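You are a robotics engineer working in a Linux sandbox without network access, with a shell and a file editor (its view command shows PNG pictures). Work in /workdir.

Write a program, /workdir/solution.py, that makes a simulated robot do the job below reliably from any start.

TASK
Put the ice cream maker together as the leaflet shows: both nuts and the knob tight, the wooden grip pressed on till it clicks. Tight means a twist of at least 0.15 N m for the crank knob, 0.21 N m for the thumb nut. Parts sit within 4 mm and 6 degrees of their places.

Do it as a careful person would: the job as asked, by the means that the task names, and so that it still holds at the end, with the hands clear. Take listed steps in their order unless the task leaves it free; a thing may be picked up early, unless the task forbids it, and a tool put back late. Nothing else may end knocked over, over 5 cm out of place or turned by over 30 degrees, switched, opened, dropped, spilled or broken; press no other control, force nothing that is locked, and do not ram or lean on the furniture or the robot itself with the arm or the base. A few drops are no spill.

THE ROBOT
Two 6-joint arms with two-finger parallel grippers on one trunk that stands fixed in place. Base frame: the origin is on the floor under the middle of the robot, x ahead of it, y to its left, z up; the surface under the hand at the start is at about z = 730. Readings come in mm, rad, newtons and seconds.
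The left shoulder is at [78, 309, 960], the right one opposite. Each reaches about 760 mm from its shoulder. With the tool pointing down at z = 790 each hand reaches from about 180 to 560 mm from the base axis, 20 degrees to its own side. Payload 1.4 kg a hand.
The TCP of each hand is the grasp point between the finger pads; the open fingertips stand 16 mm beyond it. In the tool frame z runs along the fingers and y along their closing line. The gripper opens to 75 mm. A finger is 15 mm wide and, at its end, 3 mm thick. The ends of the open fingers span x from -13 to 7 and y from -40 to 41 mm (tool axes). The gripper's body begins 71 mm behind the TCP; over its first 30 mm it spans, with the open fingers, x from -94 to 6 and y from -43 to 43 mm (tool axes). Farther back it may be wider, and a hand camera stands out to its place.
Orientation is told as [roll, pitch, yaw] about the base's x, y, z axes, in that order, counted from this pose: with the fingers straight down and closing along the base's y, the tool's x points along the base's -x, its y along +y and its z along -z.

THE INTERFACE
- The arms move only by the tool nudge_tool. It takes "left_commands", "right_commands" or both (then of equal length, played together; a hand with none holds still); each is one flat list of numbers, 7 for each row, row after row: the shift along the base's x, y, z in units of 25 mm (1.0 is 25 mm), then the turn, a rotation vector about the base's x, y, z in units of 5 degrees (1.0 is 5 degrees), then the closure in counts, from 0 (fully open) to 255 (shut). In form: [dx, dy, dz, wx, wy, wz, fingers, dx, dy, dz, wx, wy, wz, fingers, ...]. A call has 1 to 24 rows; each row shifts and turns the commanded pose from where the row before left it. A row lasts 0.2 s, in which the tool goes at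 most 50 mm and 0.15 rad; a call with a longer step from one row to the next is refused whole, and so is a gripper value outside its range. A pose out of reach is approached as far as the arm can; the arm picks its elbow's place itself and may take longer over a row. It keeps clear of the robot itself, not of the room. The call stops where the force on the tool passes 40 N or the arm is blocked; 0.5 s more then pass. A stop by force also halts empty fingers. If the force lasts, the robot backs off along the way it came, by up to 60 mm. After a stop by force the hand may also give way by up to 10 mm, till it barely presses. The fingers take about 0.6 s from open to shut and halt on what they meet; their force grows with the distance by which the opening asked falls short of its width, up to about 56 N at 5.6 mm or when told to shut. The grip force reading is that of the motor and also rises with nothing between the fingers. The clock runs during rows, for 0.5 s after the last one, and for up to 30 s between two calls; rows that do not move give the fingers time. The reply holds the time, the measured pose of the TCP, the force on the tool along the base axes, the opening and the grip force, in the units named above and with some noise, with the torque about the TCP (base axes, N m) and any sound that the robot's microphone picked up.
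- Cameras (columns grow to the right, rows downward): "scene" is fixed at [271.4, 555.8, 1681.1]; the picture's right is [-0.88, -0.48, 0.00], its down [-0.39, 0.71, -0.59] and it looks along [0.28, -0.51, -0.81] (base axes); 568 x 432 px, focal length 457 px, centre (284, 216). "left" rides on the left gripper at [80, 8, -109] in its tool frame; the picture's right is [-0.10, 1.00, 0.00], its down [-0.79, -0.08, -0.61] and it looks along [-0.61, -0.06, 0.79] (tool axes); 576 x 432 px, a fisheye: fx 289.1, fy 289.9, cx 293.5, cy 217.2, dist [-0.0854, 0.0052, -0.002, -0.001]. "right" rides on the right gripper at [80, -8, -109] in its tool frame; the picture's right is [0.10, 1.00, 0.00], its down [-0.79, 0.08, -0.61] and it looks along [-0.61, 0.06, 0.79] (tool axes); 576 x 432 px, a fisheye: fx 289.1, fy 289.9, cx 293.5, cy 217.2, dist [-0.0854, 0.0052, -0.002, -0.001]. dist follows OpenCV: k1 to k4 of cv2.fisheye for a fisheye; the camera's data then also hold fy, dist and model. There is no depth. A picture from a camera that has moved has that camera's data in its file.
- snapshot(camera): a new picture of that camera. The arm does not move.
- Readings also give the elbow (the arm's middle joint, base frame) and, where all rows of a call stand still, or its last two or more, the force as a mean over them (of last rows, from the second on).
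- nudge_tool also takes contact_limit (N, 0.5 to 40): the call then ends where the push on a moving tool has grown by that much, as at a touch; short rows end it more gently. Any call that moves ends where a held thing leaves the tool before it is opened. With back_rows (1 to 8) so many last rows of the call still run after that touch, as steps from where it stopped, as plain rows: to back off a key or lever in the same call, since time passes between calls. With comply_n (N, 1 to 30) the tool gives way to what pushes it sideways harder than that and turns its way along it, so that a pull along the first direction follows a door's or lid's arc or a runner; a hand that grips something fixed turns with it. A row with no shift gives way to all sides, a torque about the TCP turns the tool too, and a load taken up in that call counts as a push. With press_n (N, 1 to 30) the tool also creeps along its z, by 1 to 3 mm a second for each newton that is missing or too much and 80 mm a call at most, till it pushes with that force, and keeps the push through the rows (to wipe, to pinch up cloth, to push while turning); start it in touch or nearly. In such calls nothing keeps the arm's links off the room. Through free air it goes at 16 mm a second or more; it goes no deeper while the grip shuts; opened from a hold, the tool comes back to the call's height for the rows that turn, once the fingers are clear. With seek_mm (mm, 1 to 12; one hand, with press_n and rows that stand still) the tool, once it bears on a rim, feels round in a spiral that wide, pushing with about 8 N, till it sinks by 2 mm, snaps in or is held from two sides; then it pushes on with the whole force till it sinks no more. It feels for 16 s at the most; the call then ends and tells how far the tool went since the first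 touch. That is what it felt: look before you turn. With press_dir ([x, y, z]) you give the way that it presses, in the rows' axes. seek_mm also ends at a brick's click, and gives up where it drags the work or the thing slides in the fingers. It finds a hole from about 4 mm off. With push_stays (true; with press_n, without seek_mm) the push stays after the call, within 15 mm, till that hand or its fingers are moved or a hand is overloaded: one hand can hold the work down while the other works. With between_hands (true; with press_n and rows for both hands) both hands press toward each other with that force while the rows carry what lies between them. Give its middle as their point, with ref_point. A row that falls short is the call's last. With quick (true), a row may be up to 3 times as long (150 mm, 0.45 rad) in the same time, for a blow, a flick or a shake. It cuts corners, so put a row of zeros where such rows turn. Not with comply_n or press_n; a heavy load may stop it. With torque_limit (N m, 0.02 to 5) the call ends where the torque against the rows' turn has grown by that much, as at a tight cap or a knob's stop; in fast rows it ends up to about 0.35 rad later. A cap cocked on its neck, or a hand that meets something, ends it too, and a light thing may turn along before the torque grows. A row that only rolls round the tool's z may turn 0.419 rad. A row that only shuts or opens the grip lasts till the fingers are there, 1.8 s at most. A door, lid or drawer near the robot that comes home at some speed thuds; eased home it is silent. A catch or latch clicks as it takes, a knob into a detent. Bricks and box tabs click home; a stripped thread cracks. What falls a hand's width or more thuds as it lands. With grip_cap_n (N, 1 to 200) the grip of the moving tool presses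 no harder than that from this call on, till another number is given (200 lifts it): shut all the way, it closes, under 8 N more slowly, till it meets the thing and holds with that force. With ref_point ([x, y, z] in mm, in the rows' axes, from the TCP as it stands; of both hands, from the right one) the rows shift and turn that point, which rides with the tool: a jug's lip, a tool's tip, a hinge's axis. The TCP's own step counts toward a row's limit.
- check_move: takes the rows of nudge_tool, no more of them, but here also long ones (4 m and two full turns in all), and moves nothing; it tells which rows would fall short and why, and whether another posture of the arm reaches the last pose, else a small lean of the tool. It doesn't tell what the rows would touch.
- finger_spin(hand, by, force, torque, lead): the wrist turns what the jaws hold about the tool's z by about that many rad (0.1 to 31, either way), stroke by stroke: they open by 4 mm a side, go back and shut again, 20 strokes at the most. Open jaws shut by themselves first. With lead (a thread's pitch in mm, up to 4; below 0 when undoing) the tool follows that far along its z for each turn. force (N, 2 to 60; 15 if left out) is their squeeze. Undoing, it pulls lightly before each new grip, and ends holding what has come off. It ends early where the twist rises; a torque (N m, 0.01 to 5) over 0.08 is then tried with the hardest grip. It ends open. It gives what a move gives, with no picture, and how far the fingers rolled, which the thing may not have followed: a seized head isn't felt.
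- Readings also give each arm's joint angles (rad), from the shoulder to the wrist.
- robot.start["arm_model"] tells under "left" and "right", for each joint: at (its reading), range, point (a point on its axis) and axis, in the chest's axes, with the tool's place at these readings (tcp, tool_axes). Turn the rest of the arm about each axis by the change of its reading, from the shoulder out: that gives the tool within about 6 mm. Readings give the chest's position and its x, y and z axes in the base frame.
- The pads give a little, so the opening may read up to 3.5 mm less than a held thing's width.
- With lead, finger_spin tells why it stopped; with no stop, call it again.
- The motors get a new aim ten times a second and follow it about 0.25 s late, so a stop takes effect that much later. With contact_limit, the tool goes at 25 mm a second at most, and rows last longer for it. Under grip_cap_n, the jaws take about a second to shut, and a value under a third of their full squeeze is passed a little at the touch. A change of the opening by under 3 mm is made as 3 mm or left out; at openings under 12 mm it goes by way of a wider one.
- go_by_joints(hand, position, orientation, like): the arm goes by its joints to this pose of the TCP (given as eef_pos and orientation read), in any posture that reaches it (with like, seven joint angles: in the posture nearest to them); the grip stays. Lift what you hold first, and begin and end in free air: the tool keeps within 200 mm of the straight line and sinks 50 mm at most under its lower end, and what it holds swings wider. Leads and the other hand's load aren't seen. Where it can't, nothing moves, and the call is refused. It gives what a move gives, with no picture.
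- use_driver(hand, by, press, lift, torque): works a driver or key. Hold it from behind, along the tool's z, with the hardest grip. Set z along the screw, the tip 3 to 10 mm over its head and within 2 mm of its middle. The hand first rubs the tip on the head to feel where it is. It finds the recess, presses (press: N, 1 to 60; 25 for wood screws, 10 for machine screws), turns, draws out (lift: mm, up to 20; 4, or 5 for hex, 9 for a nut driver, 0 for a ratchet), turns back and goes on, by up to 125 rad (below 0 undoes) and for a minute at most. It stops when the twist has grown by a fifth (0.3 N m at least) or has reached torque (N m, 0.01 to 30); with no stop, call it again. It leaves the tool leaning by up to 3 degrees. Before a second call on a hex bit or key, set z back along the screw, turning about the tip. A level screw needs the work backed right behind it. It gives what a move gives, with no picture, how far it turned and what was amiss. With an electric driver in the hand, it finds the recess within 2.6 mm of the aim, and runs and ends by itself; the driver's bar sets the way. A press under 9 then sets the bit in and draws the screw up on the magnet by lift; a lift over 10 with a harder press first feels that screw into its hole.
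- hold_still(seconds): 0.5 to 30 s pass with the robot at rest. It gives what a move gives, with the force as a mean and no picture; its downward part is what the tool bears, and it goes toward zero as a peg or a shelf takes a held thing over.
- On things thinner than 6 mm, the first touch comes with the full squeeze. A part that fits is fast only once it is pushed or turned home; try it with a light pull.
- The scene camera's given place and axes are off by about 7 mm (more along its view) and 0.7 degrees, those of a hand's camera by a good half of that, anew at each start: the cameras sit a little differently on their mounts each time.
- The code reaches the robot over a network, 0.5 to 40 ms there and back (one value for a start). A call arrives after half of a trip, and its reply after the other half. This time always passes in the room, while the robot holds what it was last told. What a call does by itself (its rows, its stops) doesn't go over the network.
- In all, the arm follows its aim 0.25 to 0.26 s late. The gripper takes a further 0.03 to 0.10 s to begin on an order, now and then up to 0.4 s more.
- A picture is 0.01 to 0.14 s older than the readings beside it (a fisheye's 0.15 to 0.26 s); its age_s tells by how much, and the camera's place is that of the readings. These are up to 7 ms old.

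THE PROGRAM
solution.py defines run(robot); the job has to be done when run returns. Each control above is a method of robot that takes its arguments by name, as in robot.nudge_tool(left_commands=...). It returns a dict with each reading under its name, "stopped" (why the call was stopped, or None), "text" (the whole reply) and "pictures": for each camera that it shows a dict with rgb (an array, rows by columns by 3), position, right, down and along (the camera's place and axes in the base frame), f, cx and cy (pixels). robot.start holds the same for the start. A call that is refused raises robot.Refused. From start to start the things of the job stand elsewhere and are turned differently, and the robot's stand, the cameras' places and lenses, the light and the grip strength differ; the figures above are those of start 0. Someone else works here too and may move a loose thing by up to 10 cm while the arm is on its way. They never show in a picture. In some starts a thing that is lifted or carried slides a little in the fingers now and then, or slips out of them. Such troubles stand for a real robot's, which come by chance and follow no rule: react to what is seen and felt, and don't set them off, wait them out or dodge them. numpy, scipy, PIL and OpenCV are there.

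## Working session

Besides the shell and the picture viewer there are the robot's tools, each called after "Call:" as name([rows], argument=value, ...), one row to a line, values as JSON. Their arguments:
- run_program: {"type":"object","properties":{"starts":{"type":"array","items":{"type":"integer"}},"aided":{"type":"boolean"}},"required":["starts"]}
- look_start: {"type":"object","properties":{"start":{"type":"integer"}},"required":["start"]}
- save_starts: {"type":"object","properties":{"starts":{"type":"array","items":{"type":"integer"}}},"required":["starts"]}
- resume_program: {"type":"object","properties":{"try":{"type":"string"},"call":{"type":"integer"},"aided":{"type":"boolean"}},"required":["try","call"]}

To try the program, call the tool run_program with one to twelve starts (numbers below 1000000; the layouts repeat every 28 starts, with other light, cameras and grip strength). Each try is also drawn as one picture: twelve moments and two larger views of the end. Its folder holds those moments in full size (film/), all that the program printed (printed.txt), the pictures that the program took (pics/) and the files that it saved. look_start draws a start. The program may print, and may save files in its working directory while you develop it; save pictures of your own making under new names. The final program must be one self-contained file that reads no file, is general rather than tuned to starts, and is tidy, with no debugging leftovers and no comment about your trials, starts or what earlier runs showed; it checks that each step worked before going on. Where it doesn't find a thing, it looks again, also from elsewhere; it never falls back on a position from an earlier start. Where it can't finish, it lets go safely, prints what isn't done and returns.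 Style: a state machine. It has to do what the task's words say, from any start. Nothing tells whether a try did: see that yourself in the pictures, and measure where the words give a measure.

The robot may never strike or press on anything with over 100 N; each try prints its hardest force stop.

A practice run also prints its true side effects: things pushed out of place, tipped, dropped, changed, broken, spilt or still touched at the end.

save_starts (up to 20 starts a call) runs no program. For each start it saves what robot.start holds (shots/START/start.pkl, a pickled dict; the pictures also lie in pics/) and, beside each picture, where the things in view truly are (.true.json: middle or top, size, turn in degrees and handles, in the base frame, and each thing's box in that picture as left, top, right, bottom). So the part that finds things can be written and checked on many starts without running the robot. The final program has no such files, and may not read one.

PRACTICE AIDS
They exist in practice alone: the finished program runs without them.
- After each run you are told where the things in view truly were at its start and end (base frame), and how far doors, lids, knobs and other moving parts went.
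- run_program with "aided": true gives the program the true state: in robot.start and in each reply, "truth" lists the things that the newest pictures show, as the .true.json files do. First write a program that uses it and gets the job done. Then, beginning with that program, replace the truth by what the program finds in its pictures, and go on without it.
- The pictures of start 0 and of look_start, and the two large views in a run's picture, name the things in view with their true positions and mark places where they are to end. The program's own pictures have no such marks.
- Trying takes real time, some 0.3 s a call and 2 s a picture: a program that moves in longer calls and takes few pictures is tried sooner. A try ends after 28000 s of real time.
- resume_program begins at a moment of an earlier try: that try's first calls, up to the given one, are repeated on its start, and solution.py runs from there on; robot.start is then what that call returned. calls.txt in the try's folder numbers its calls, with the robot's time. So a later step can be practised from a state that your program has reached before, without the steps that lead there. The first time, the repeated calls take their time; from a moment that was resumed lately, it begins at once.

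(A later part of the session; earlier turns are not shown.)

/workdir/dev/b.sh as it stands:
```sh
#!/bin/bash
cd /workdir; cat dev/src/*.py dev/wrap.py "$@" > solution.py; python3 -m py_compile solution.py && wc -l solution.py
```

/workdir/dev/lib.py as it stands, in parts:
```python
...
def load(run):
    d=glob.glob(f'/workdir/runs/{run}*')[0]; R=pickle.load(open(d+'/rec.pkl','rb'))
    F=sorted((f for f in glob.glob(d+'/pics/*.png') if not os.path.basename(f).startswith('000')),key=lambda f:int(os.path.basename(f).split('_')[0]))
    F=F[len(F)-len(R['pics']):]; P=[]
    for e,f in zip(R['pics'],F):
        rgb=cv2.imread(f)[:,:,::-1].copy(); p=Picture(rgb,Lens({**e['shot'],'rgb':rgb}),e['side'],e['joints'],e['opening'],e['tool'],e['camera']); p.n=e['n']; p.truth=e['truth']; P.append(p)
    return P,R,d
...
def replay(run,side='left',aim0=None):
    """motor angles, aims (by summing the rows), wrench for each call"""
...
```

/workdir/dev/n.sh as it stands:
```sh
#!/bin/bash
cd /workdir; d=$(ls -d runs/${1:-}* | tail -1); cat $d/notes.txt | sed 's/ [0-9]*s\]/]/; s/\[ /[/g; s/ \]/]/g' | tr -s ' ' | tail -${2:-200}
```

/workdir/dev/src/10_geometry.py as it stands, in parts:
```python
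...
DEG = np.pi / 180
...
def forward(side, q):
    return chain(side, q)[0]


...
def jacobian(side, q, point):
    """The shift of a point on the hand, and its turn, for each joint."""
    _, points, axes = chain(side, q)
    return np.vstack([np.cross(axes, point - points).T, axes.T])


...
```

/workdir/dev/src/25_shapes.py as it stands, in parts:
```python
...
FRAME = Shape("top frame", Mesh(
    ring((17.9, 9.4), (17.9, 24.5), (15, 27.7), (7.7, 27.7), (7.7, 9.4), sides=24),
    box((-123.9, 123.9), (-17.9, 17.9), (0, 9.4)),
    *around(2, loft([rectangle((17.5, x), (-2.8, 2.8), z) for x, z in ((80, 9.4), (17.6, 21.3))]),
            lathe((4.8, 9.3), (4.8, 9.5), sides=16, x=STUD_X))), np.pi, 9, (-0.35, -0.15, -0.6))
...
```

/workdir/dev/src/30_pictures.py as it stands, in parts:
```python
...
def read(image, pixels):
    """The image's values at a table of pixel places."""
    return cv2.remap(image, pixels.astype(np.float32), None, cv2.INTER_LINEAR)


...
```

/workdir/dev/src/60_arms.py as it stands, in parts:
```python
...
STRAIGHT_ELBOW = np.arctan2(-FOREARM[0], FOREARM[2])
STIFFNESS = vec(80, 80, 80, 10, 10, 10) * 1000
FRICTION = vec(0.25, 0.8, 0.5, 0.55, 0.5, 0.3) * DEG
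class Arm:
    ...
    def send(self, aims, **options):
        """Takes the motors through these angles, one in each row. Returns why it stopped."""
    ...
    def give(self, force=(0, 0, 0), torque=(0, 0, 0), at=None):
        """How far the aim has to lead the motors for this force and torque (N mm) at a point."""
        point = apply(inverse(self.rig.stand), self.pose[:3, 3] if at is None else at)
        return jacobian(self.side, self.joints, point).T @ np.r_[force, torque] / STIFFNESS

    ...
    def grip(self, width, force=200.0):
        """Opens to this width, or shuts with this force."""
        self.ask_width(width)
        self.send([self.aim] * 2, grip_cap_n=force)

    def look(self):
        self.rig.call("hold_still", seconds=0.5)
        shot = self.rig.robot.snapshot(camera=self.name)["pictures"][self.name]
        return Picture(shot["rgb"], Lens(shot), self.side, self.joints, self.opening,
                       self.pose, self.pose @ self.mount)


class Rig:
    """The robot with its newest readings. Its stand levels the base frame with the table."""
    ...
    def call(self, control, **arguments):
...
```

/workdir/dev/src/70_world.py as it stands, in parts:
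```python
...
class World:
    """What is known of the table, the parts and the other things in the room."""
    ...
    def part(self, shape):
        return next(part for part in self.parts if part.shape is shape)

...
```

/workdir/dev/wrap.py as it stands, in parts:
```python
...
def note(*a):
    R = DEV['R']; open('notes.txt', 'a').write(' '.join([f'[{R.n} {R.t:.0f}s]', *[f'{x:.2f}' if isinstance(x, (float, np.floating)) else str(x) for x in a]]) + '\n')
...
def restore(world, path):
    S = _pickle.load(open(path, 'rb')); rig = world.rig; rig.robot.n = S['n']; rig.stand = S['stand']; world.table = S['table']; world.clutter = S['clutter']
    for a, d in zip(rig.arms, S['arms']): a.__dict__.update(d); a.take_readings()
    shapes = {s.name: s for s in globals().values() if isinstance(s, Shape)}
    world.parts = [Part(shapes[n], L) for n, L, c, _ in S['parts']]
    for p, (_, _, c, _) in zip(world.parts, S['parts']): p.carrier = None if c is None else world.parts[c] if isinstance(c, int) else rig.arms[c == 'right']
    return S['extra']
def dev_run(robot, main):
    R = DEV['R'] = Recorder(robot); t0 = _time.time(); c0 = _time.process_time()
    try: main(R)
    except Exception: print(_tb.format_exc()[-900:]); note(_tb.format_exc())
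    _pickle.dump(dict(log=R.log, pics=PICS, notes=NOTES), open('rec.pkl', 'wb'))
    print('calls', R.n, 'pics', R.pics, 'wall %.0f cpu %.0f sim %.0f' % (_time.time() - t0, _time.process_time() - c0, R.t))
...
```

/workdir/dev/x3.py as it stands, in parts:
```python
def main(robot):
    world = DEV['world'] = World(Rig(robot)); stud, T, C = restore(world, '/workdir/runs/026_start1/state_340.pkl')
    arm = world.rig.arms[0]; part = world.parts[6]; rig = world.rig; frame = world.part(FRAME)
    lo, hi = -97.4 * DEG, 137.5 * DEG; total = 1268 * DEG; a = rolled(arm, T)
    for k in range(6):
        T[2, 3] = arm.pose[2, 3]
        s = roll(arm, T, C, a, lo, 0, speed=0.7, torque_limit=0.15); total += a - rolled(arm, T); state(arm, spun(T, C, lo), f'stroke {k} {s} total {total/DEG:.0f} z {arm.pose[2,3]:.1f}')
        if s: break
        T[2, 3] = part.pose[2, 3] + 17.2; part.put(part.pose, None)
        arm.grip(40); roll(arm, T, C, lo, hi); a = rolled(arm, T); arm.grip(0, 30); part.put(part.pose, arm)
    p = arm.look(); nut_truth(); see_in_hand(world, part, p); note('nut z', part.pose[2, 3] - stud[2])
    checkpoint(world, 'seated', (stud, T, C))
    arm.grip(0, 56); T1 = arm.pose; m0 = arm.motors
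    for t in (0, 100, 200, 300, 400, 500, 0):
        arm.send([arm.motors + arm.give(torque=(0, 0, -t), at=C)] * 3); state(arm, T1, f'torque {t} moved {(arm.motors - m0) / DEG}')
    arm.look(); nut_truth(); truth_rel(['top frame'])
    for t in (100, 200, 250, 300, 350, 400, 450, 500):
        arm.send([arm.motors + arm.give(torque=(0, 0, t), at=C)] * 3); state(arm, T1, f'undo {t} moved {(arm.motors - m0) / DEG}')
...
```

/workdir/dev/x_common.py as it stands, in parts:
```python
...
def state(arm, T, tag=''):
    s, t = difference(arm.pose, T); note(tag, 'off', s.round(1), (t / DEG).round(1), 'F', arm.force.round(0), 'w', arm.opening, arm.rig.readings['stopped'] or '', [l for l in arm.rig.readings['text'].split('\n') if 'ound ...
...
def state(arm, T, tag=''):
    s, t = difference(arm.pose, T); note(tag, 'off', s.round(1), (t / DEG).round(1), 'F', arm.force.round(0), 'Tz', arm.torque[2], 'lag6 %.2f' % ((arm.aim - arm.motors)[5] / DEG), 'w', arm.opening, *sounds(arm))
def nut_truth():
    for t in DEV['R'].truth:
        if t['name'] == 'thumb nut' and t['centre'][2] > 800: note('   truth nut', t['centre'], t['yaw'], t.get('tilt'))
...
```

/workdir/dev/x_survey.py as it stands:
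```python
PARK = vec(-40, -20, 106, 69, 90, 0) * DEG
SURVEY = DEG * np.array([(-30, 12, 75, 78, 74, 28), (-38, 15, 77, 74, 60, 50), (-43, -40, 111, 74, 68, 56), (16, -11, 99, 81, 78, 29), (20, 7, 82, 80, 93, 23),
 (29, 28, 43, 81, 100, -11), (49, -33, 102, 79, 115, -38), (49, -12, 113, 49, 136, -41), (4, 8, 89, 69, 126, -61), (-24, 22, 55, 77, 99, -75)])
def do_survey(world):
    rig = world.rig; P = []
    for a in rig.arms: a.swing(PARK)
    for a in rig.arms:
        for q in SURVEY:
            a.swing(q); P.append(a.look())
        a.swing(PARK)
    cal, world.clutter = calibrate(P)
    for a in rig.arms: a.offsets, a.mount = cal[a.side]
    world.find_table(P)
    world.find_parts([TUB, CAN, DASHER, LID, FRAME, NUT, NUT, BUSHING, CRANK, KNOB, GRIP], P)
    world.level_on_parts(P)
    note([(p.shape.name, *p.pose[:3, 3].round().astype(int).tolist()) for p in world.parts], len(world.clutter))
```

```bash
cd /workdir; dev/n.sh; tail -45 runs/027*/calls.txt | head -22 | tr '\n' ';'
```

```text
[342] stroke 0 None total 1502 z 946.6 off [1. 1.6 -0.4] [0.5 0.3 0.5] F [2. -2. -0.] Tz 0.02 lag6 -0.51 w 26.40
[348] stroke 1 None total 1737 z 944.0 off [2. 2.9 -0.7] [0.2 0.3 0.2] F [3. -1. 0.] Tz 0.06 lag6 0.06 w 26.40
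[354] stroke 2 None total 1971 z 944.1 off [1.2 2.1 -0.1] [0.1 0.3 0.7] F [3. -2. 1.] Tz 0.06 lag6 -0.51 w 26.40
[360] stroke 3 stopped in row 11 (left hand): the torque grew by the amount asked; the commanded pose is now the measured one total 2154 z 943.3 off [2.1 -0.9 -0.8] [-0.4 0.2 51.7] F [0. 1. -1.] Tz 0.00 lag6 0.00 w 26.70
[362] truth nut [392.0, 130.0, 928.0] -126.00 0
[362] see thumb nut held 0.66 113 [-0.1 0.2 -0.9] [0.1 -0.3 0.]
[362] nut z -10.22
[363] CHECKPOINT seated
[365] torque 0 moved [0.01 0. -0. -0. 0.01 0.06] off [-0. -0.4 -0.] [-0. -0. 0.] F [-0. -0. -0.] Tz 0.02 lag6 -0.06 w 26.70
[366] torque 100 moved [0.05 0. -0.01 -0.01 -0.01 -0.01] off [-0. -0.5 -0.] [-0. -0. 0.] F [-1. 1. -1.] Tz 0.06 lag6 -0.51 w 26.70
[367] torque 200 moved [0.11 -0. 0.02 -0.06 0.01 -0.03] off [0.2 -0.8 -0.1] [-0.1 -0.1 -0.] F [-1. 0. 0.] Tz 0.08 lag6 -1.12 w 26.70
[368] torque 300 moved [0.12 0.01 -0.01 -0.01 0.01 -0.11] off [0. -0.2 -0.] [-0. -0. -0.1] F [-2. 1. 0.] Tz 0.12 lag6 -1.64 w 26.70
[369] torque 400 moved [0.12 -0.01 -0. 0.01 -0.02 -0.23] off [0.1 -0.2 0.] [-0.1 0. -0.2] F [-2. 2. 1.] Tz 0.17 lag6 -2.18 w 26.70
[370] torque 500 moved [0.14 -0. -0. 0.02 -0.01 -0.31] off [0.2 -0.2 0.] [-0. -0. -0.3] F [-2. 2. -0.] Tz 0.19 lag6 -2.79 w 26.70
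[371] torque 0 moved [0.12 0. -0.01 -0.02 -0.01 -0.12] off [-0.1 -1. -0.] [-0.1 -0.1 -0.2] F [-1. 1. -0.] Tz -0.02 lag6 -0.19 w 26.70
[373] truth nut [392.0, 130.0, 928.0] -126.00 0
[373] truth top frame [ 0. 0. 181.] yaw 180.00 tilt 0 tub [387.0, 238.0]
[374] undo 100 moved [0. 0. -0.01 -0.01 -0.02 -0.03] off [0.2 -0.3 -0.] [-0.1 -0. -0.1] F [-1. 1. 0.] Tz -0.03 lag6 0.48 w 26.70
[375] undo 200 moved [-0.17 -0.01 0.01 0.06 0. 0.09] off [0.3 1.2 0.1] [0. 0. 0.2] F [1. 0. 0.] Tz -0.18 lag6 1.03 w 26.70
[376] undo 250 moved [-0.17 -0.01 0.01 0.02 0.03 0.32] off [0.1 0.1 0.] [0. -0.1 0.3] F [2. -0. -1.] Tz -0.14 lag6 1.20 w 26.70
[377] undo 300 moved [-0.23 -0.02 0.02 -0.05 -0.01 0.57] off [0.3 0.2 -0.1] [-0.1 -0.1 0.6] F [2. 0. -1.] Tz -0.17 lag6 1.46 w 26.70
[378] undo 350 moved [-0.27 0.01 -0.05 -0.04 -0.04 0.78] off [0.1 0.2 0.] [-0.1 -0.1 0.8] F [1. -0. 0.] Tz -0.16 lag6 1.79 w 26.70
[379] undo 400 moved [-0.29 0. -0.05 -0.18 0.01 1.69] off [0.4 -0.1 0.1] [-0.2 -0.3 1.7] F [1. 0. -0.] Tz -0.16 lag6 1.39 w 26.40
[380] undo 450 moved [-0.34 0.02 -0.06 -0.33 -0.02 2.61] off [0.3 -0.3 -0.1] [-0.3 -0.4 2.7] F [1. -1. -0.] Tz -0.11 lag6 1.66 w 26.40
[381] undo 500 moved [-0.44 0.02 -0.06 -0.55 0.02 4.11] off [0.4 -0.2 -0.1] [-0.4 -0.6 4.3] F [1. -0. -0.] Tz -0.11 lag6 1.37 w 26.40
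337 496.0 s nudge_tool;338 498.4 s nudge_tool;339 499.7 s nudge_tool;340 500.7 s hold_still;341 510.5 s nudge_tool;342 515.0 s nudge_tool;343 516.1 s nudge_tool;344 521.5 s nudge_tool;345 523.6 s nudge_tool;346 525.0 s nudge_tool;347 533.5 s nudge_tool;348 538.0 s nudge_tool;349 539.2 s nudge_tool;350 544.5 s nudge_tool;351 546.7 s nudge_tool;352 548.2 s nudge_tool;353 556.1 s nudge_tool;354 560.7 s nudge_tool;355 561.8 s nudge_tool;356 567.2 s nudge_tool;357 569.4 s nudge_tool;358 570.9 s nudge_tool;
```

```bash
cd /workdir; cat > dev/t.py <<'E'
exec(open('/workdir/dev/lib.py').read())
S=pickle.load(open('/workdir/runs/026_start1/state_340.pkl','rb'))
for n,name,m,c,w,e in replay('027',aim0=S['arms'][0]['aim']):
    if n<360: continue
    J=jacobian(1,m,forward(1,m)[:3,3]); tau=J.T@np.r_[w[:3],w[3:]*1000]/1000
    print(n,((c-m)/DEG).round(2),tau.round(2),w.round(2),e.get('left_mean force'),e['left_gripper_force'])
E
python3 dev/t.py
```

```text
360 [-0.  0.  0. -0.  0.  0.] [-0.29  0.56  0.49  0.21  0.02 -0.01] [ 0.1   0.8  -1.1   0.03  0.17  0.  ] None 29.0
361 [ 0.   -0.    0.01  0.01 -0.    0.  ] [ 0.02 -0.02  0.31  0.48 -0.1   0.1 ] [-1.    0.3   0.7   0.05  0.22  0.05] [0.24, 0.47, 0.09] 29.3
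363 [ 0.   -0.    0.01  0.01 -0.    0.  ] [ 0.14  0.19  0.2   0.2  -0.19  0.06] [-0.3  -0.4   0.    0.01  0.22  0.05] [-0.12, 0.37, 0.07] 29.4
364 [ 0.04 -0.05  0.06 -0.07 -0.01 -0.01] [-0.01 -0.16  0.06  0.24 -0.01  0.01] [-0.5   0.3   0.7   0.01  0.08 -0.01] [-0.38, 0.58, -0.07] 49.0
365 [-0.01 -0.    0.    0.   -0.01 -0.06] [ 0.06  0.05  0.04  0.01 -0.07  0.02] [-0.1  -0.2  -0.1  -0.01  0.03  0.02] [-0.37, 0.48, 0.44] 49.4
366 [ 0.04 -0.    0.01  0.    0.03 -0.51] [-0.27  0.26  0.59  0.43  0.03  0.12] [-1.3   1.3  -0.6   0.    0.02  0.06] [-0.62, 0.78, -0.3] 49.8
367 [ 0.08  0.   -0.02  0.06  0.   -1.12] [ 0.09 -0.02  0.17  0.17 -0.11  0.12] [-1.    0.    0.   -0.03 -0.02  0.08] [-0.49, 0.54, -0.31] 49.7
368 [ 0.2  -0.01  0.03 -0.06  0.03 -1.64] [-0.11 -0.1   0.48  0.52 -0.05  0.22] [-2.2   1.1   0.2  -0.04 -0.06  0.12] [-1.7, 1.45, -0.19] 49.2
369 [ 0.29  0.02 -0.01 -0.02  0.08 -2.18] [-0.42 -0.49  0.2   0.42  0.18  0.26] [-1.9   1.7   0.9  -0.04 -0.23  0.17] [-2.05, 1.56, 0.18] 49.3
370 [ 0.35 -0.01 -0.   -0.01  0.04 -2.79] [-0.44 -0.18  0.25  0.16  0.1   0.26] [-1.5   1.5  -0.3  -0.14 -0.3   0.19] [-2.07, 1.79, -0.18] 49.4
371 [ 0.02 -0.    0.01  0.04  0.   -0.19] [-0.18 -0.14  0.1   0.05  0.15  0.02] [-0.8   1.   -0.2  -0.05 -0.25 -0.02] [-1.12, 1.2, 0.03] 49.1
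372 [ 0.03 -0.    0.    0.03  0.   -0.19] [ 0.08  0.09  0.11  0.01 -0.05  0.01] [-0.4   0.   -0.4  -0.03 -0.05 -0.01] [-0.39, 0.85, 0.35] 49.4
374 [ 0.03 -0.    0.    0.    0.    0.48] [-0.05 -0.15  0.15  0.21  0.04  0.01] [-0.9   0.7   0.3  -0.03 -0.06 -0.03] [-0.75, 1.06, 0.48] 48.9
375 [ 0.03  0.01 -0.02 -0.08 -0.04  1.03] [-0.06 -0.06 -0.15 -0.1   0.12 -0.21] [ 0.8   0.3   0.2   0.    0.02 -0.18] [0.09, 0.71, -0.47] 49.3
376 [-0.18 -0.    0.    0.04 -0.05  1.2 ] [-0.01  0.44 -0.01 -0.15 -0.05 -0.22] [ 1.7  -0.4  -0.6   0.03  0.29 -0.14] [1.43, -0.06, 0.1] 49.0
377 [-0.16  0.01 -0.01  0.07  0.    1.46] [-0.23  0.58  0.1  -0.12  0.1  -0.26] [ 2.    0.2  -0.9   0.09  0.29 -0.17] [1.6, -0.67, 0.01] 49.2
378 [-0.21 -0.03  0.07 -0.02 -0.    1.79] [ 0.08  0.18  0.02  0.1   0.   -0.2 ] [ 0.9  -0.2   0.3   0.1   0.29 -0.16] [0.33, 0.4, -0.1] 49.3
379 [-0.26  0.01  0.01  0.15 -0.09  1.39] [-0.01  0.4   0.22  0.15 -0.02 -0.2 ] [ 0.8   0.1  -0.3   0.08  0.31 -0.16] [1.4, -0.64, 0.56] 49.2
380 [-0.27 -0.02  0.    0.15 -0.01  1.66] [ 0.19  0.41  0.01 -0.05 -0.12 -0.17] [ 1.3  -0.9  -0.3   0.09  0.34 -0.11] [1.66, -0.33, 0.57] 48.2
381 [-0.26  0.    0.    0.22 -0.07  1.37] [-0.01  0.47  0.12  0.   -0.07 -0.17] [ 1.3  -0.3  -0.5   0.06  0.34 -0.11] [0.98, -0.16, 0.5] 48.6
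```

```bash
cd /workdir; cat > dev/t.py <<'E'
exec(open('/workdir/dev/lib.py').read())
L=[];T=[]
for run,st in (('013',None),('025','021_start1/state_262'),('026','025_start1/state_273'),('027','026_start1/state_340')):
    a0=pickle.load(open(f'/workdir/runs/{st}.pkl','rb'))['arms'][0]['aim'] if st else None
    l=[];t=[]
    for n,name,m,c,w,e in replay(run,aim0=a0)[1:]:
        J=jacobian(1,m,forward(1,m)[:3,3]); tau=J.T@np.r_[w[:3],w[3:]*1000]/1000
        if abs(c-m).max()<0.08: l.append(c-m); t.append(tau)
    l=np.array(l);t=np.array(t); k=(l*t).sum(0)/(l*l).sum(0); print(run,len(l),k,'res',(t-k*l).std(0),'lag sd',l.std(0)/DEG)
    if run=='027':
        A=np.c_[l,np.ones(len(l))]; print(np.linalg.lstsq(A,t[:,5],rcond=None)[0])
E
python3 dev/t.py
```

```text
013 44 [ -6.57   1.12 -22.58   7.05   4.51  -2.22] res [0.18 0.18 0.35 0.32 0.08 0.06] lag sd [0.5  0.57 0.64 0.71 0.66 0.5 ]
025 62 [ -6.33 -49.34 -43.86   1.04  -3.73  -2.21] res [0.17 0.84 0.59 0.41 0.08 0.04] lag sd [0.16 0.86 0.78 1.   0.29 0.25]
026 60 [-22.28   3.2  -44.49  18.89  -2.15   4.37] res [0.21 0.62 0.45 0.3  0.11 0.05] lag sd [0.18 0.49 0.67 0.67 0.19 0.4 ]
027 38 [-31.58  -0.75 -45.18  44.5   -5.4   -4.77] res [0.22 0.38 0.49 0.31 0.1  0.1 ] lag sd [0.21 0.54 0.34 0.37 0.16 0.99]
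[12.97 16.19 31.68  3.23 -2.52 -5.17 -0.  ]
```

```bash
cd /workdir; cat >> dev/x_common.py <<'E'
def tau6(arm):
    R = arm.rig.readings; F = np.array(R.get(arm.name + '_mean force', arm.force)); m = arm.motors
    return (jacobian(arm.side, m, forward(arm.side, m)[:3, 3]).T @ np.r_[F, 1000 * arm.torque])[5] / 1000
E
cat > dev/x3.py <<'E'
def main(robot):
    world = DEV['world'] = World(Rig(robot)); stud, T, C = restore(world, '/workdir/runs/027_start1/state_363.pkl')
    arm = world.rig.arms[0]; part = world.parts[6]; rig = world.rig; frame = world.part(FRAME)
    arm.grip(0, 56); T1 = arm.pose; m0 = arm.motors
    for t in (300, 500, 600, 700, 800, 900, 1000, 1200, 1400, 1700, 2000):
        arm.send([arm.motors + arm.give(torque=(0, 0, -t), at=C)] * 4); rig.call('hold_still', seconds=0.5); state(arm, T1, f'torque {t} tau6 {tau6(arm):.2f} moved6 {(arm.motors - m0)[5] / DEG:.1f}')
        if t in (700, 1000, 1400, 2000): arm.look(); nut_truth(); note([(x['centre'], x['yaw']) for x in DEV['R'].truth if x['name'] == 'wooden tub'])
def run(robot): dev_run(robot, main)
E
dev/b.sh dev/x_common.py dev/x3.py
```

```text
1488 solution.py
```

Call:
resume_program(try="027_start1", call=363, aided=true)

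```text
start 1: the program ran to its end; ended at 611 s after 28 calls; force stops 0; side effects: ice nut2 is still touched; picture: runs/028_start1/film.png
truly, at the start (base frame, mm): wooden tub middle [386.0, 239.0, 830.0], turned -88.0 degrees; cream can middle [428.0, 446.0, 802.0], turned 165.0 degrees; dasher middle [706.0, 438.0, 842.0], turned -7.0 degrees; can lid middle [394.0, 655.0, 744.0], turned -6.0 degrees; top frame middle [541.0, -122.0, 744.0], turned 87.0 degrees; white bushing middle [368.0, -225.0, 734.0], turned -146.0 degrees; crank middle [403.0, -30.0, 748.0], turned 123.0 degrees; thumb nut middle [631.0, 299.0, 737.0], turned 93.0 degrees; thumb nut middle [330.0, -37.0, 737.0], turned -127.0 degrees; crank knob middle [331.0, -170.0, 739.0], turned -72.0 degrees; wooden grip middle [474.0, -43.0, 742.0], turned -89.0 degrees
truly, at the end (base frame, mm): wooden tub middle [387.0, 238.0, 831.0], turned -87.0 degrees; cream can middle [387.0, 237.0, 814.0], turned 152.0 degrees; dasher middle [388.0, 237.0, 858.0], turned -25.0 degrees; can lid middle [389.0, 237.0, 893.0], turned -47.0 degrees; top frame middle [387.0, 238.0, 925.0], turned 93.0 degrees; white bushing middle [368.0, -225.0, 734.0], turned -146.0 degrees; crank middle [403.0, -30.0, 748.0], turned 123.0 degrees; thumb nut middle [631.0, 299.0, 737.0], turned 93.0 degrees; thumb nut middle [392.0, 130.0, 928.0], turned -135.0 degrees; crank knob middle [331.0, -170.0, 739.0], turned -72.0 degrees; wooden grip middle [474.0, -43.0, 742.0], turned -89.0 degrees
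Traceback (most recent call last):
  File "solution.py", line 1399, in dev_run
    try: main(R)
         ~~~~^^^
  File "solution.py", line 1486, in main
    arm.send([arm.motors + arm.give(torque=(0, 0, -t), at=C)] * 4); rig.call('hold_still', seconds=0.5); state(arm, T1, f'torque {t} tau6 {tau6(arm):.2f} moved6 {(arm.motors - m0)[5] / DEG:.1f}')
    ~~~~~~~~^^^^^^^^^^^^^^^^^^^^^^^^^^^^^^^^^^^^^^^^^^^^^^^^^^^^^^
  File "solution.py", line 904, in send
    stopped = self.rig.call("nudge_tool", **{f"{self.name}_commands": self.rows(batch)}, **options)
  File "solution.py", line 987, in call
    raise Setback(f"{control} was refused: {refusal}") from None
<run_path>.Setback: nudge_tool was refused: row 1 steps farther than a row can; nothing moved

calls 391 pics 3 wall 86 cpu 0 sim 611
```

```bash
cd /workdir; dev/n.sh
```

```text
[366] torque 300 tau6 0.09 moved6 -0.1 off [0.2 -0.8 -0.] [-0.1 -0.1 -0.1] F [-1. 0. 1.] Tz 0.09 lag6 -1.60 w 26.70
[368] torque 500 tau6 0.25 moved6 -0.4 off [0. -0.4 -0.] [-0. 0. -0.4] F [-2. 2. -0.] Tz 0.18 lag6 -2.58 w 26.70
[370] torque 600 tau6 0.34 moved6 -1.1 off [0. -0.4 0.] [0.1 0.1 -1.2] F [-3. 2. 1.] Tz 0.23 lag6 -2.73 w 26.70
[372] torque 700 tau6 0.36 moved6 -2.0 off [0. -0.5 -0.1] [0.1 0.3 -2.1] F [-2. 1. -0.] Tz 0.27 lag6 -3.11 w 26.70
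[374] truth nut [392.0, 130.0, 928.0] -128.00 0
[374] [([387.0, 238.0, 831.0], -87.0)]
[376] torque 800 tau6 0.38 moved6 -3.4 off [0. -0.5 0.] [0.3 0.4 -3.6] F [-3. 2. -0.] Tz 0.27 lag6 -3.31 w 26.70
[378] torque 900 tau6 0.43 moved6 -5.0 off [0.1 -0.4 0.1] [0.5 0.6 -5.3] F [-2. 2. 0.] Tz 0.33 lag6 -3.59 w 26.70
[380] torque 1000 tau6 0.45 moved6 -6.8 off [0.1 -0.7 0.1] [0.9 0.8 -7.3] F [-2. 2. 0.] Tz 0.35 lag6 -3.90 w 26.70
[382] truth nut [392.0, 130.0, 928.0] -132.00 0
[382] [([387.0, 238.0, 831.0], -87.0)]
[384] torque 1200 tau6 0.47 moved6 -9.8 off [0.4 -1. -0.1] [ 1.4 1. -10.7] F [-2. 1. 0.] Tz 0.35 lag6 -4.03 w 26.70
[386] torque 1400 tau6 0.43 moved6 -14.1 off [0.1 -2. -0.1] [ 2.1 1.6 -15.5] F [-2. 1. 0.] Tz 0.30 lag6 -3.76 w 27.00
[388] truth nut [392.0, 130.0, 928.0] -135.00 0
[388] [([387.0, 238.0, 831.0], -87.0)]
[390] torque 1700 tau6 0.24 moved6 -21.5 off [-0.6 -3.9 -0.6] [ 3.3 2.8 -23.7] F [-2. 2. 0.] Tz 0.09 lag6 -2.42 w 26.70
[391] Traceback (most recent call last):
 File "solution.py", line 1399, in dev_run
 try: main(R)
 ~~~~^^^
 File "solution.py", line 1486, in main
 arm.send([arm.motors + arm.give(torque=(0, 0, -t), at=C)] * 4); rig.call('hold_still', seconds=0.5); state(arm, T1, f'torque {t} tau6 {tau6(arm):.2f} moved6 {(arm.motors - m0)[5] / DEG:.1f}')
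 ~~~~~~~~^^^^^^^^^^^^^^^^^^^^^^^^^^^^^^^^^^^^^^^^^^^^^^^^^^^^^^
 File "solution.py", line 904, in send
 stopped = self.rig.call("nudge_tool", **{f"{self.name}_commands": self.rows(batch)}, **options)
 File "solution.py", line 987, in call
 raise Setback(f"{control} was refused: {refusal}") from None
<run_path>.Setback: nudge_tool was refused: row 1 steps farther than a row can; nothing moved
```

```bash
cd /workdir; grep -l -i drag dev/*.py; python3 - <<'E'
import json,glob,numpy as np
for s in range(28):
    th={}
    for k in (s,s+28):
      for f in glob.glob(f'/workdir/shots/{k}/pics/000_*.true.json'):
        for t in json.load(open(f))['things']: th[(t['name'],round(t['centre'][0]/8),round(t['centre'][1]/8))]=t
    T=[t for t in th.values() if t['name']=='wooden tub'][0]; c=np.array(T['centre'][:2]); o=[]
    for b in ((60,300),(60,-300)):
        d=c-b; o+=[int(np.hypot(*d)),int((T['yaw']-np.degrees(np.arctan2(d[1],d[0]))+90)%180-90)]
    far={t['name'].split()[-1][:4]:int(min(np.hypot(t['centre'][0]-60,abs(t['centre'][1])-300),999)) for t in th.values() if np.hypot(t['centre'][0]-60,abs(t['centre'][1])-300)>540 and t['name']!='wooden tub'}
    print(s,c.astype(int),o,len(th),far)
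E
```

```text
dev/e4.py
0 [705  93] [677, 20, 755, -28] 11 {'dash': 703, 'fram': 562}
1 [386 240] [331, -77, 630, 33] 11 {'dash': 660, 'nut': 571}
2 [537 237] [481, -72, 718, 51] 11 {'bush': 562, 'cran': 570}
3 [628 211] [574, 30, 764, -19] 11 {'dash': 580}
4 [547  87] [531, 32, 622, -29] 12 {'leaf': 660}
5 [529 177] [484, -58, 668, 61] 11 {}
6 [531 171] [488, -75, 666, 44] 11 {}
7 [626 125] [592, -4, 707, -58] 11 {}
8 [566 175] [521, -46, 694, 76] 11 {}
9 [574 305] [514, 31, 793, -17] 12 {'leaf': 627}
10 [547 207] [495, -72, 703, 50] 11 {'nut': 579}
11 [623 147] [583, 4, 718, -49] 11 {}
12 [675 102] [646, 51, 734, 0] 11 {'fram': 578}
13 [534 132] [502, 20, 641, -41] 11 {'nut': 631, 'knob': 565}
14 [447  20] [477, 4, 502, -70] 12 {'can': 684, 'dash': 734, 'lid': 630}
15 [594 185] [546, -45, 721, 79] 11 {'bush': 610, 'grip': 576}
16 [617  43] [613, -65, 654, 58] 11 {}
17 [629 136] [592, 16, 716, -37] 11 {'cran': 585}
18 [603 149] [563, -55, 704, 69] 11 {'dash': 561}
19 [534 202] [484, -84, 690, 37] 11 {'dash': 542, 'fram': 572}
20 [497 215] [445, -76, 675, 42] 11 {'fram': 558, 'nut': 591}
21 [593  51] [588, -71, 638, 49] 11 {'grip': 585}
22 [622 118] [590, 12, 700, -41] 11 {}
23 [641 241] [583, 65, 793, 17] 11 {'bush': 601}
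24 [538  81] [525, -77, 611, 39] 11 {}
25 [539 132] [507, 27, 645, -34] 11 {}
26 [619 130] [584, -56, 705, 69] 11 {'dash': 540, 'nut': 554}
27 [573  52] [569, 33, 622, -26] 11 {'dash': 654, 'fram': 596}
```

```bash
cd /workdir; for r in 004 005 006; do echo == $r; grep -v '^$' runs/${r}_start4/printed.txt | cut -c1-170 | tail -12; done; tail -32 dev/e4.py | cut -c1-220
```

```text
== 004
left_elbow: [128.1, 233.9, 1213.1]
right_eef_pos: [538.8, -379.6, 862.5]
right_orientation: [0.035, -1.459, -0.04]
right_ft_force: [-1.4, 1.2, 0.2]
right_torque: [0.0, -0.01, -0.04]
right_gripper_width: 75.0
right_gripper_force: 0.0
right_joint angles: [-0.243, 0.632, 0.0, 2.433, -1.381, 1.333, -0.023]
right_elbow: [231.1, -341.9, 1173.0]
chest position: [0.3, 0.0, 960.1]
chest axes: [[1.0, 0.0, 0.0], [0.0, 1.0, 0.0], [0.0, 0.0, 1.0]]
taken
== 005
no ik right [ 529. -261.  884.] None
no ik right [ 577. -249.  772.] None
stopped stopped (right hand): the force on the tool passed its limit at 40 N (the readings are from after the stop); the commanded pose is now the measured one
no ik right [ 529. -261.  884.] None
refused it found no way there; nothing moved
refused it found no way there; nothing moved
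refused it found no way there; nothing moved
no ik right [ 543.   94. 1026.] None
refused it found no way there; nothing moved
no ik right [566. 112. 961.] None
no ik left [ 545.   79. 1026.] None
low tub [572.06119656  67.30722965 961.47174749]
== 006
left [ 323.51  402.22 1018.49] [-0.   6.  -1.7] [ 0.7 -0.4  0.2] [-0.76 -0.14  0.68 -1.01  0.6  -0.65] [-0.6, -0.2, -0.4]
left [334.43 325.12 968.91] [-0.  -0.1 -1. ] [ 0.3  0.8 -0.1] [ 0.3   0.68 -0.53  0.58  0.5  -0.16] [1.1, 0.4, 0.6]
left [ 327.46  209.76 1078.5 ] [ 0.7  1.8 -4.6] [-0.4 -0.3 -0.2] [-0.69 -0.67  1.86 -1.63 -0.66 -0.69] [-0.9, 0.5, -1.5]
left [ 295.94  190.42 1026.03] [3.2 2.3 2.4] [ 0.1 -1.6  0.8] [-0.41 -0.92  0.26 -0.88  0.48  0.4 ] [-0.6, 0.4, -1.1]
left [ 467.06  121.2  1048.67] [-7.8  1.5  0.4] [-0.2  1.   0.2] [ 0.05 -1.01  0.66  1.25 -0.21  0.6 ] [-1.6, 1.6, -1.7]
left [ 434.38   98.42 1010.78] [-0.7  0.5  1.6] [-1.2 -0.3  0.8] [-0.3  -0.99  1.12 -1.01 -0.73  0.7 ] [-2.9, 1.5, -1.3]
left [ 577.94  389.1  1017.95] [-5.4  1.3  6. ] [ 0.8  0.3 -0.3] [-0.05 -0.78 -0.15  1.23  0.66 -0.61] [-2.9, -0.7, -1.7]
left [ 282.56  260.26 1026.77] [ 4.  -0.7  1.3] [-0.9  0.   0.4] [-0.86  0.74 -0.81 -0.17 -1.05 -0.26] [1.3, -0.1, 0.5]
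left [ 578.09  246.13 1097.44] [-6.9 -2.4 -3.7] [-0.3  1.   0.2] [ 0.44 -0.92  1.27  0.52  0.21  0.71] [-2.7, 0.0, -1.2]
left [ 444.72   53.07 1013.51] [-0.4  0.5 -4.5] [ 0.6  0.9 -0.3] [-0.12  0.68 -0.4   0.84 -0.25 -0.35] [0.7, 0.2, 0.6]
left [264.09 191.84 985.73] [ 3.9 -0.2 -0.2] [-0.1 -0.4  1. ] [-0.46  0.54 -0.39 -0.53  0.29  0.51] [0.7, -0.9, 0.2]
t 253.9798424243927
        q=ik(h,np.array(p,float),T)
        if margin(q)<0.02: print('noik',h,p,q); return False
        return x.jgo(h,q)
    J('left',[300,450,1010],toolR('left',[300,450],0.3))
    p=[400,-200,850]; J('right',p,toolR('right',p,-0.15))
    for g in [0,80,160,210,255,0]:
        grip('right',g); x.snap('right',f'w{g}'); print(g,x.last['right_gripper_width'],x.last['right_gripper_force'])
    p=[300,-300,1000]; J('right',p,toolR('right',p,0.3))
    p=np.array([350,50,1000.])
    for roll in [0,1.2,-1.2]:
        J('left',p,toolR('left',p,0.1,roll))
        if roll==0:
            tgt=p+[0,0,70]; T=toolR('right',tgt,1.2,0,1.2); d=T@np.array([-np.sin(0.3),0,np.cos(0.3)])
            J('right',tgt-d*270-T@CAMP['right'],T)
        x.snap('right','hand')
    p=[300,-300,1000]; J('right',p,toolR('right',p,0.3))
    t=[t for t in things if t['name']=='wooden tub'][0]; c=np.array(t['centre']); print(t)
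    u=np.array([60,300,0])-c; u[2]=0; u/=np.linalg.norm(u); a=np.radians(t['yaw']); 
    u=np.array([-np.sin(a),np.cos(a),0]); u*=np.sign(u@(np.array([60,300,0])-c))
    g=c+u*86; g[2]=875
    az=np.arctan2(g[1]-300,g[0]-60); T=toolR('left',g,0,0,az)
    r=np.arctan2(u@T[:,0],u@T[:,1]); r=(r+np.pi/2)%np.pi-np.pi/2
    T=T@Rz(-r); print(T,u)
    J('left',[g[0],g[1],935],T); x.snap('left','above')
    x.line('left',g); x.snap('left','at'); grip('left',255); x.snap('left','grip'); print(x.last['text'])
    for k in range(5):
        x.line('left',x.cmd['left'][0]+[0,0,10]); x.snap('left','lift'); print(x.err('left'),x.last['left_torque'],[t for t in x.log[-1]['truth'] if 'tub' in t['name']])
    x.line('left',g)
    for k in range(5):
        x.line('left',x.cmd['left'][0]+[-22,0,0],step=8); x.snap('left','drag'); print(x.err('left'),x.last['left_torque'],[t for t in x.log[-1]['truth'] if 'tub' in t['name']])
    grip('left',0); x.line('left',x.cmd['left'][0]+[0,0,70]); x.snap('left','end')
    x.save()
```

```bash
cd /workdir; for r in 004 005 006 007_start1; do d=$(ls -d runs/${r}* | head -1); if grep -q "drag" $d/solution.py; then echo $d; grep -i "wooden tub" $d/printed.txt | sed "s/'size.*'yaw'/yaw/; s/'foot.*//; s/'name': 'wooden tub', //" | cut -c1-200 | tail -12; fi; done
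```

```text
(no output)
```

```bash
cd /workdir; grep -l "'drag'" runs/*/solution.py; ls runs/004_start4 runs/005_start4 | head -30; grep -il "wooden tub" runs/*/printed.txt; grep -i "wooden tub" runs/005_start4/printed.txt | cut -c1-260 | tail -12
```

```text
runs/008_start2/solution.py
runs/004_start4:
calls.txt
film
film.png
log.pkl
pics
printed.txt
solution.py

runs/005_start4:
calls.txt
film
film.png
log.pkl
pics
printed.txt
solution.py
runs/004_start4/printed.txt
runs/008_start2/printed.txt
```

```bash
cd /workdir; grep -i "wooden tub" runs/008_start2/printed.txt | sed "s/'size.*'yaw'/yaw/; s/'foot.*//; s/'name': 'wooden tub', //" | cut -c1-220 | tail -12; sed -n '/def sweep/,$p' dev/design.py | head -5; cat dev/x1.py
```

```text
{'centre': [537.0, 237.0, 830.0], yaw: 100.0, 'tilt': 0, 
(array([-1.4, -1.5, -3.8]), array([-0.1, -0.1,  0.7]), array([ 0.21,  0.02,  0.86, -0.91,  0.01,  0.91]), [-4.0, 1.1, -2.6]) [-0.01, -0.52, 0.1] [{'centre': [537.0, 238.0, 831.0], yaw: 100.0, 'tilt': 0, 
(array([ 1.8, -1.1, -8.5]), array([-0.2, -0.6,  0.8]), array([ 0.03,  0.34,  1.26, -2.27,  0.01,  0.85]), [-2.4, 0.8, -5.4]) [0.01, -0.28, 0.07] [{'centre': [540.0, 238.0, 833.0], yaw: 100.0, 'tilt': 2, 
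(array([  3.9,  -1.3, -12.1]), array([-0.2, -0.7,  0.8]), array([-0.08,  0.71,  1.49, -3.15,  0.13,  0.85]), [-1.7, 0.3, -5.9]) [0.02, -0.21, 0.13] [{'centre': [541.0, 238.0, 836.0], yaw: 99.0, 'tilt': 4, 
(array([  4.7,  -0.7, -15.5]), array([-0.2, -0.6,  0.7]), array([-0.19,  0.98,  1.96, -3.66,  0.01,  0.62]), [-1.7, 1.4, -7.3]) [0.1, -0.1, 0.09] [{'centre': [540.0, 237.0, 838.0], yaw: 98.0, 'tilt': 6, 
(array([  0.3,  -0.8, -18.9]), array([-0.3,  0.9,  0.3]), array([-0.19,  1.4 ,  2.04, -2.74, -0.5 ,  0.22]), [-2.4, 0.8, -9.5]) [0.08, 0.08, 0.01] [{'centre': [533.0, 235.0, 842.0], yaw: 98.0, 'tilt': 8, 
(array([10.6, -4.6,  6.7]), array([-0.6, -2.3,  0.2]), array([ 0.2 , -0.06, -1.58, -0.75,  0.13,  0.33]), [2.2, -1.6, 2.4]) [0.03, -0.32, 0.01] [{'centre': [528.0, 233.0, 831.0], yaw: 99.0, 'tilt': 0, 
(array([28.9, -6.2,  7.6]), array([-1.6, -6.1, -0.5]), array([-0.31,  0.05, -1.99, -4.22,  0.41, -0.69]), [2.2, 0.0, 1.2]) [-0.15, -0.6, -0.18] [{'centre': [527.0, 233.0, 831.0], yaw: 98.0, 'tilt': 0, 
(array([33.1, -6.9,  7.5]), array([-1.5, -6.6, -1.2]), array([-0.36,  0.18, -2.28, -4.8 ,  0.7 , -1.55]), [6.9, -0.1, 2.5]) [-0.13, 0.24, 0.02] [{'centre': [509.0, 232.0, 831.0], yaw: 98.0, 'tilt': 0, 
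(array([33.4, -7.1,  7.5]), array([-1.5, -6.5, -1. ]), array([-0.44,  0.44, -2.43, -4.63,  0.81, -1.52]), [6.0, -0.4, 2.3]) [-0.25, 0.05, 0.05] [{'centre': [488.0, 232.0, 831.0], yaw: 98.0, 'tilt': 0, 
(array([32.8, -6.8,  7.4]), array([-1.7, -6.5, -1.4]), array([-0.52,  0.14, -2.15, -4.73,  0.93, -1.88]), [6.3, 0.5, 2.2]) [-0.1, 0.28, 0.0] [{'centre': [466.0, 232.0, 831.0], yaw: 98.0, 'tilt': 0, 
def main(robot):
    world = DEV['world'] = World(Rig(robot)); do_survey(world); checkpoint(world, 'survey')
def run(robot): dev_run(robot, main)
```

```bash
cd /workdir; sed -i 's/STIFFNESS = vec(80, 80, 80, 10, 10, 10)/STIFFNESS = vec(80, 80, 80, 10, 10, 6.5)/' dev/src/60_arms.py; dev/b.sh dev/x_survey.py dev/x1.py
```

```text
1437 solution.py
```

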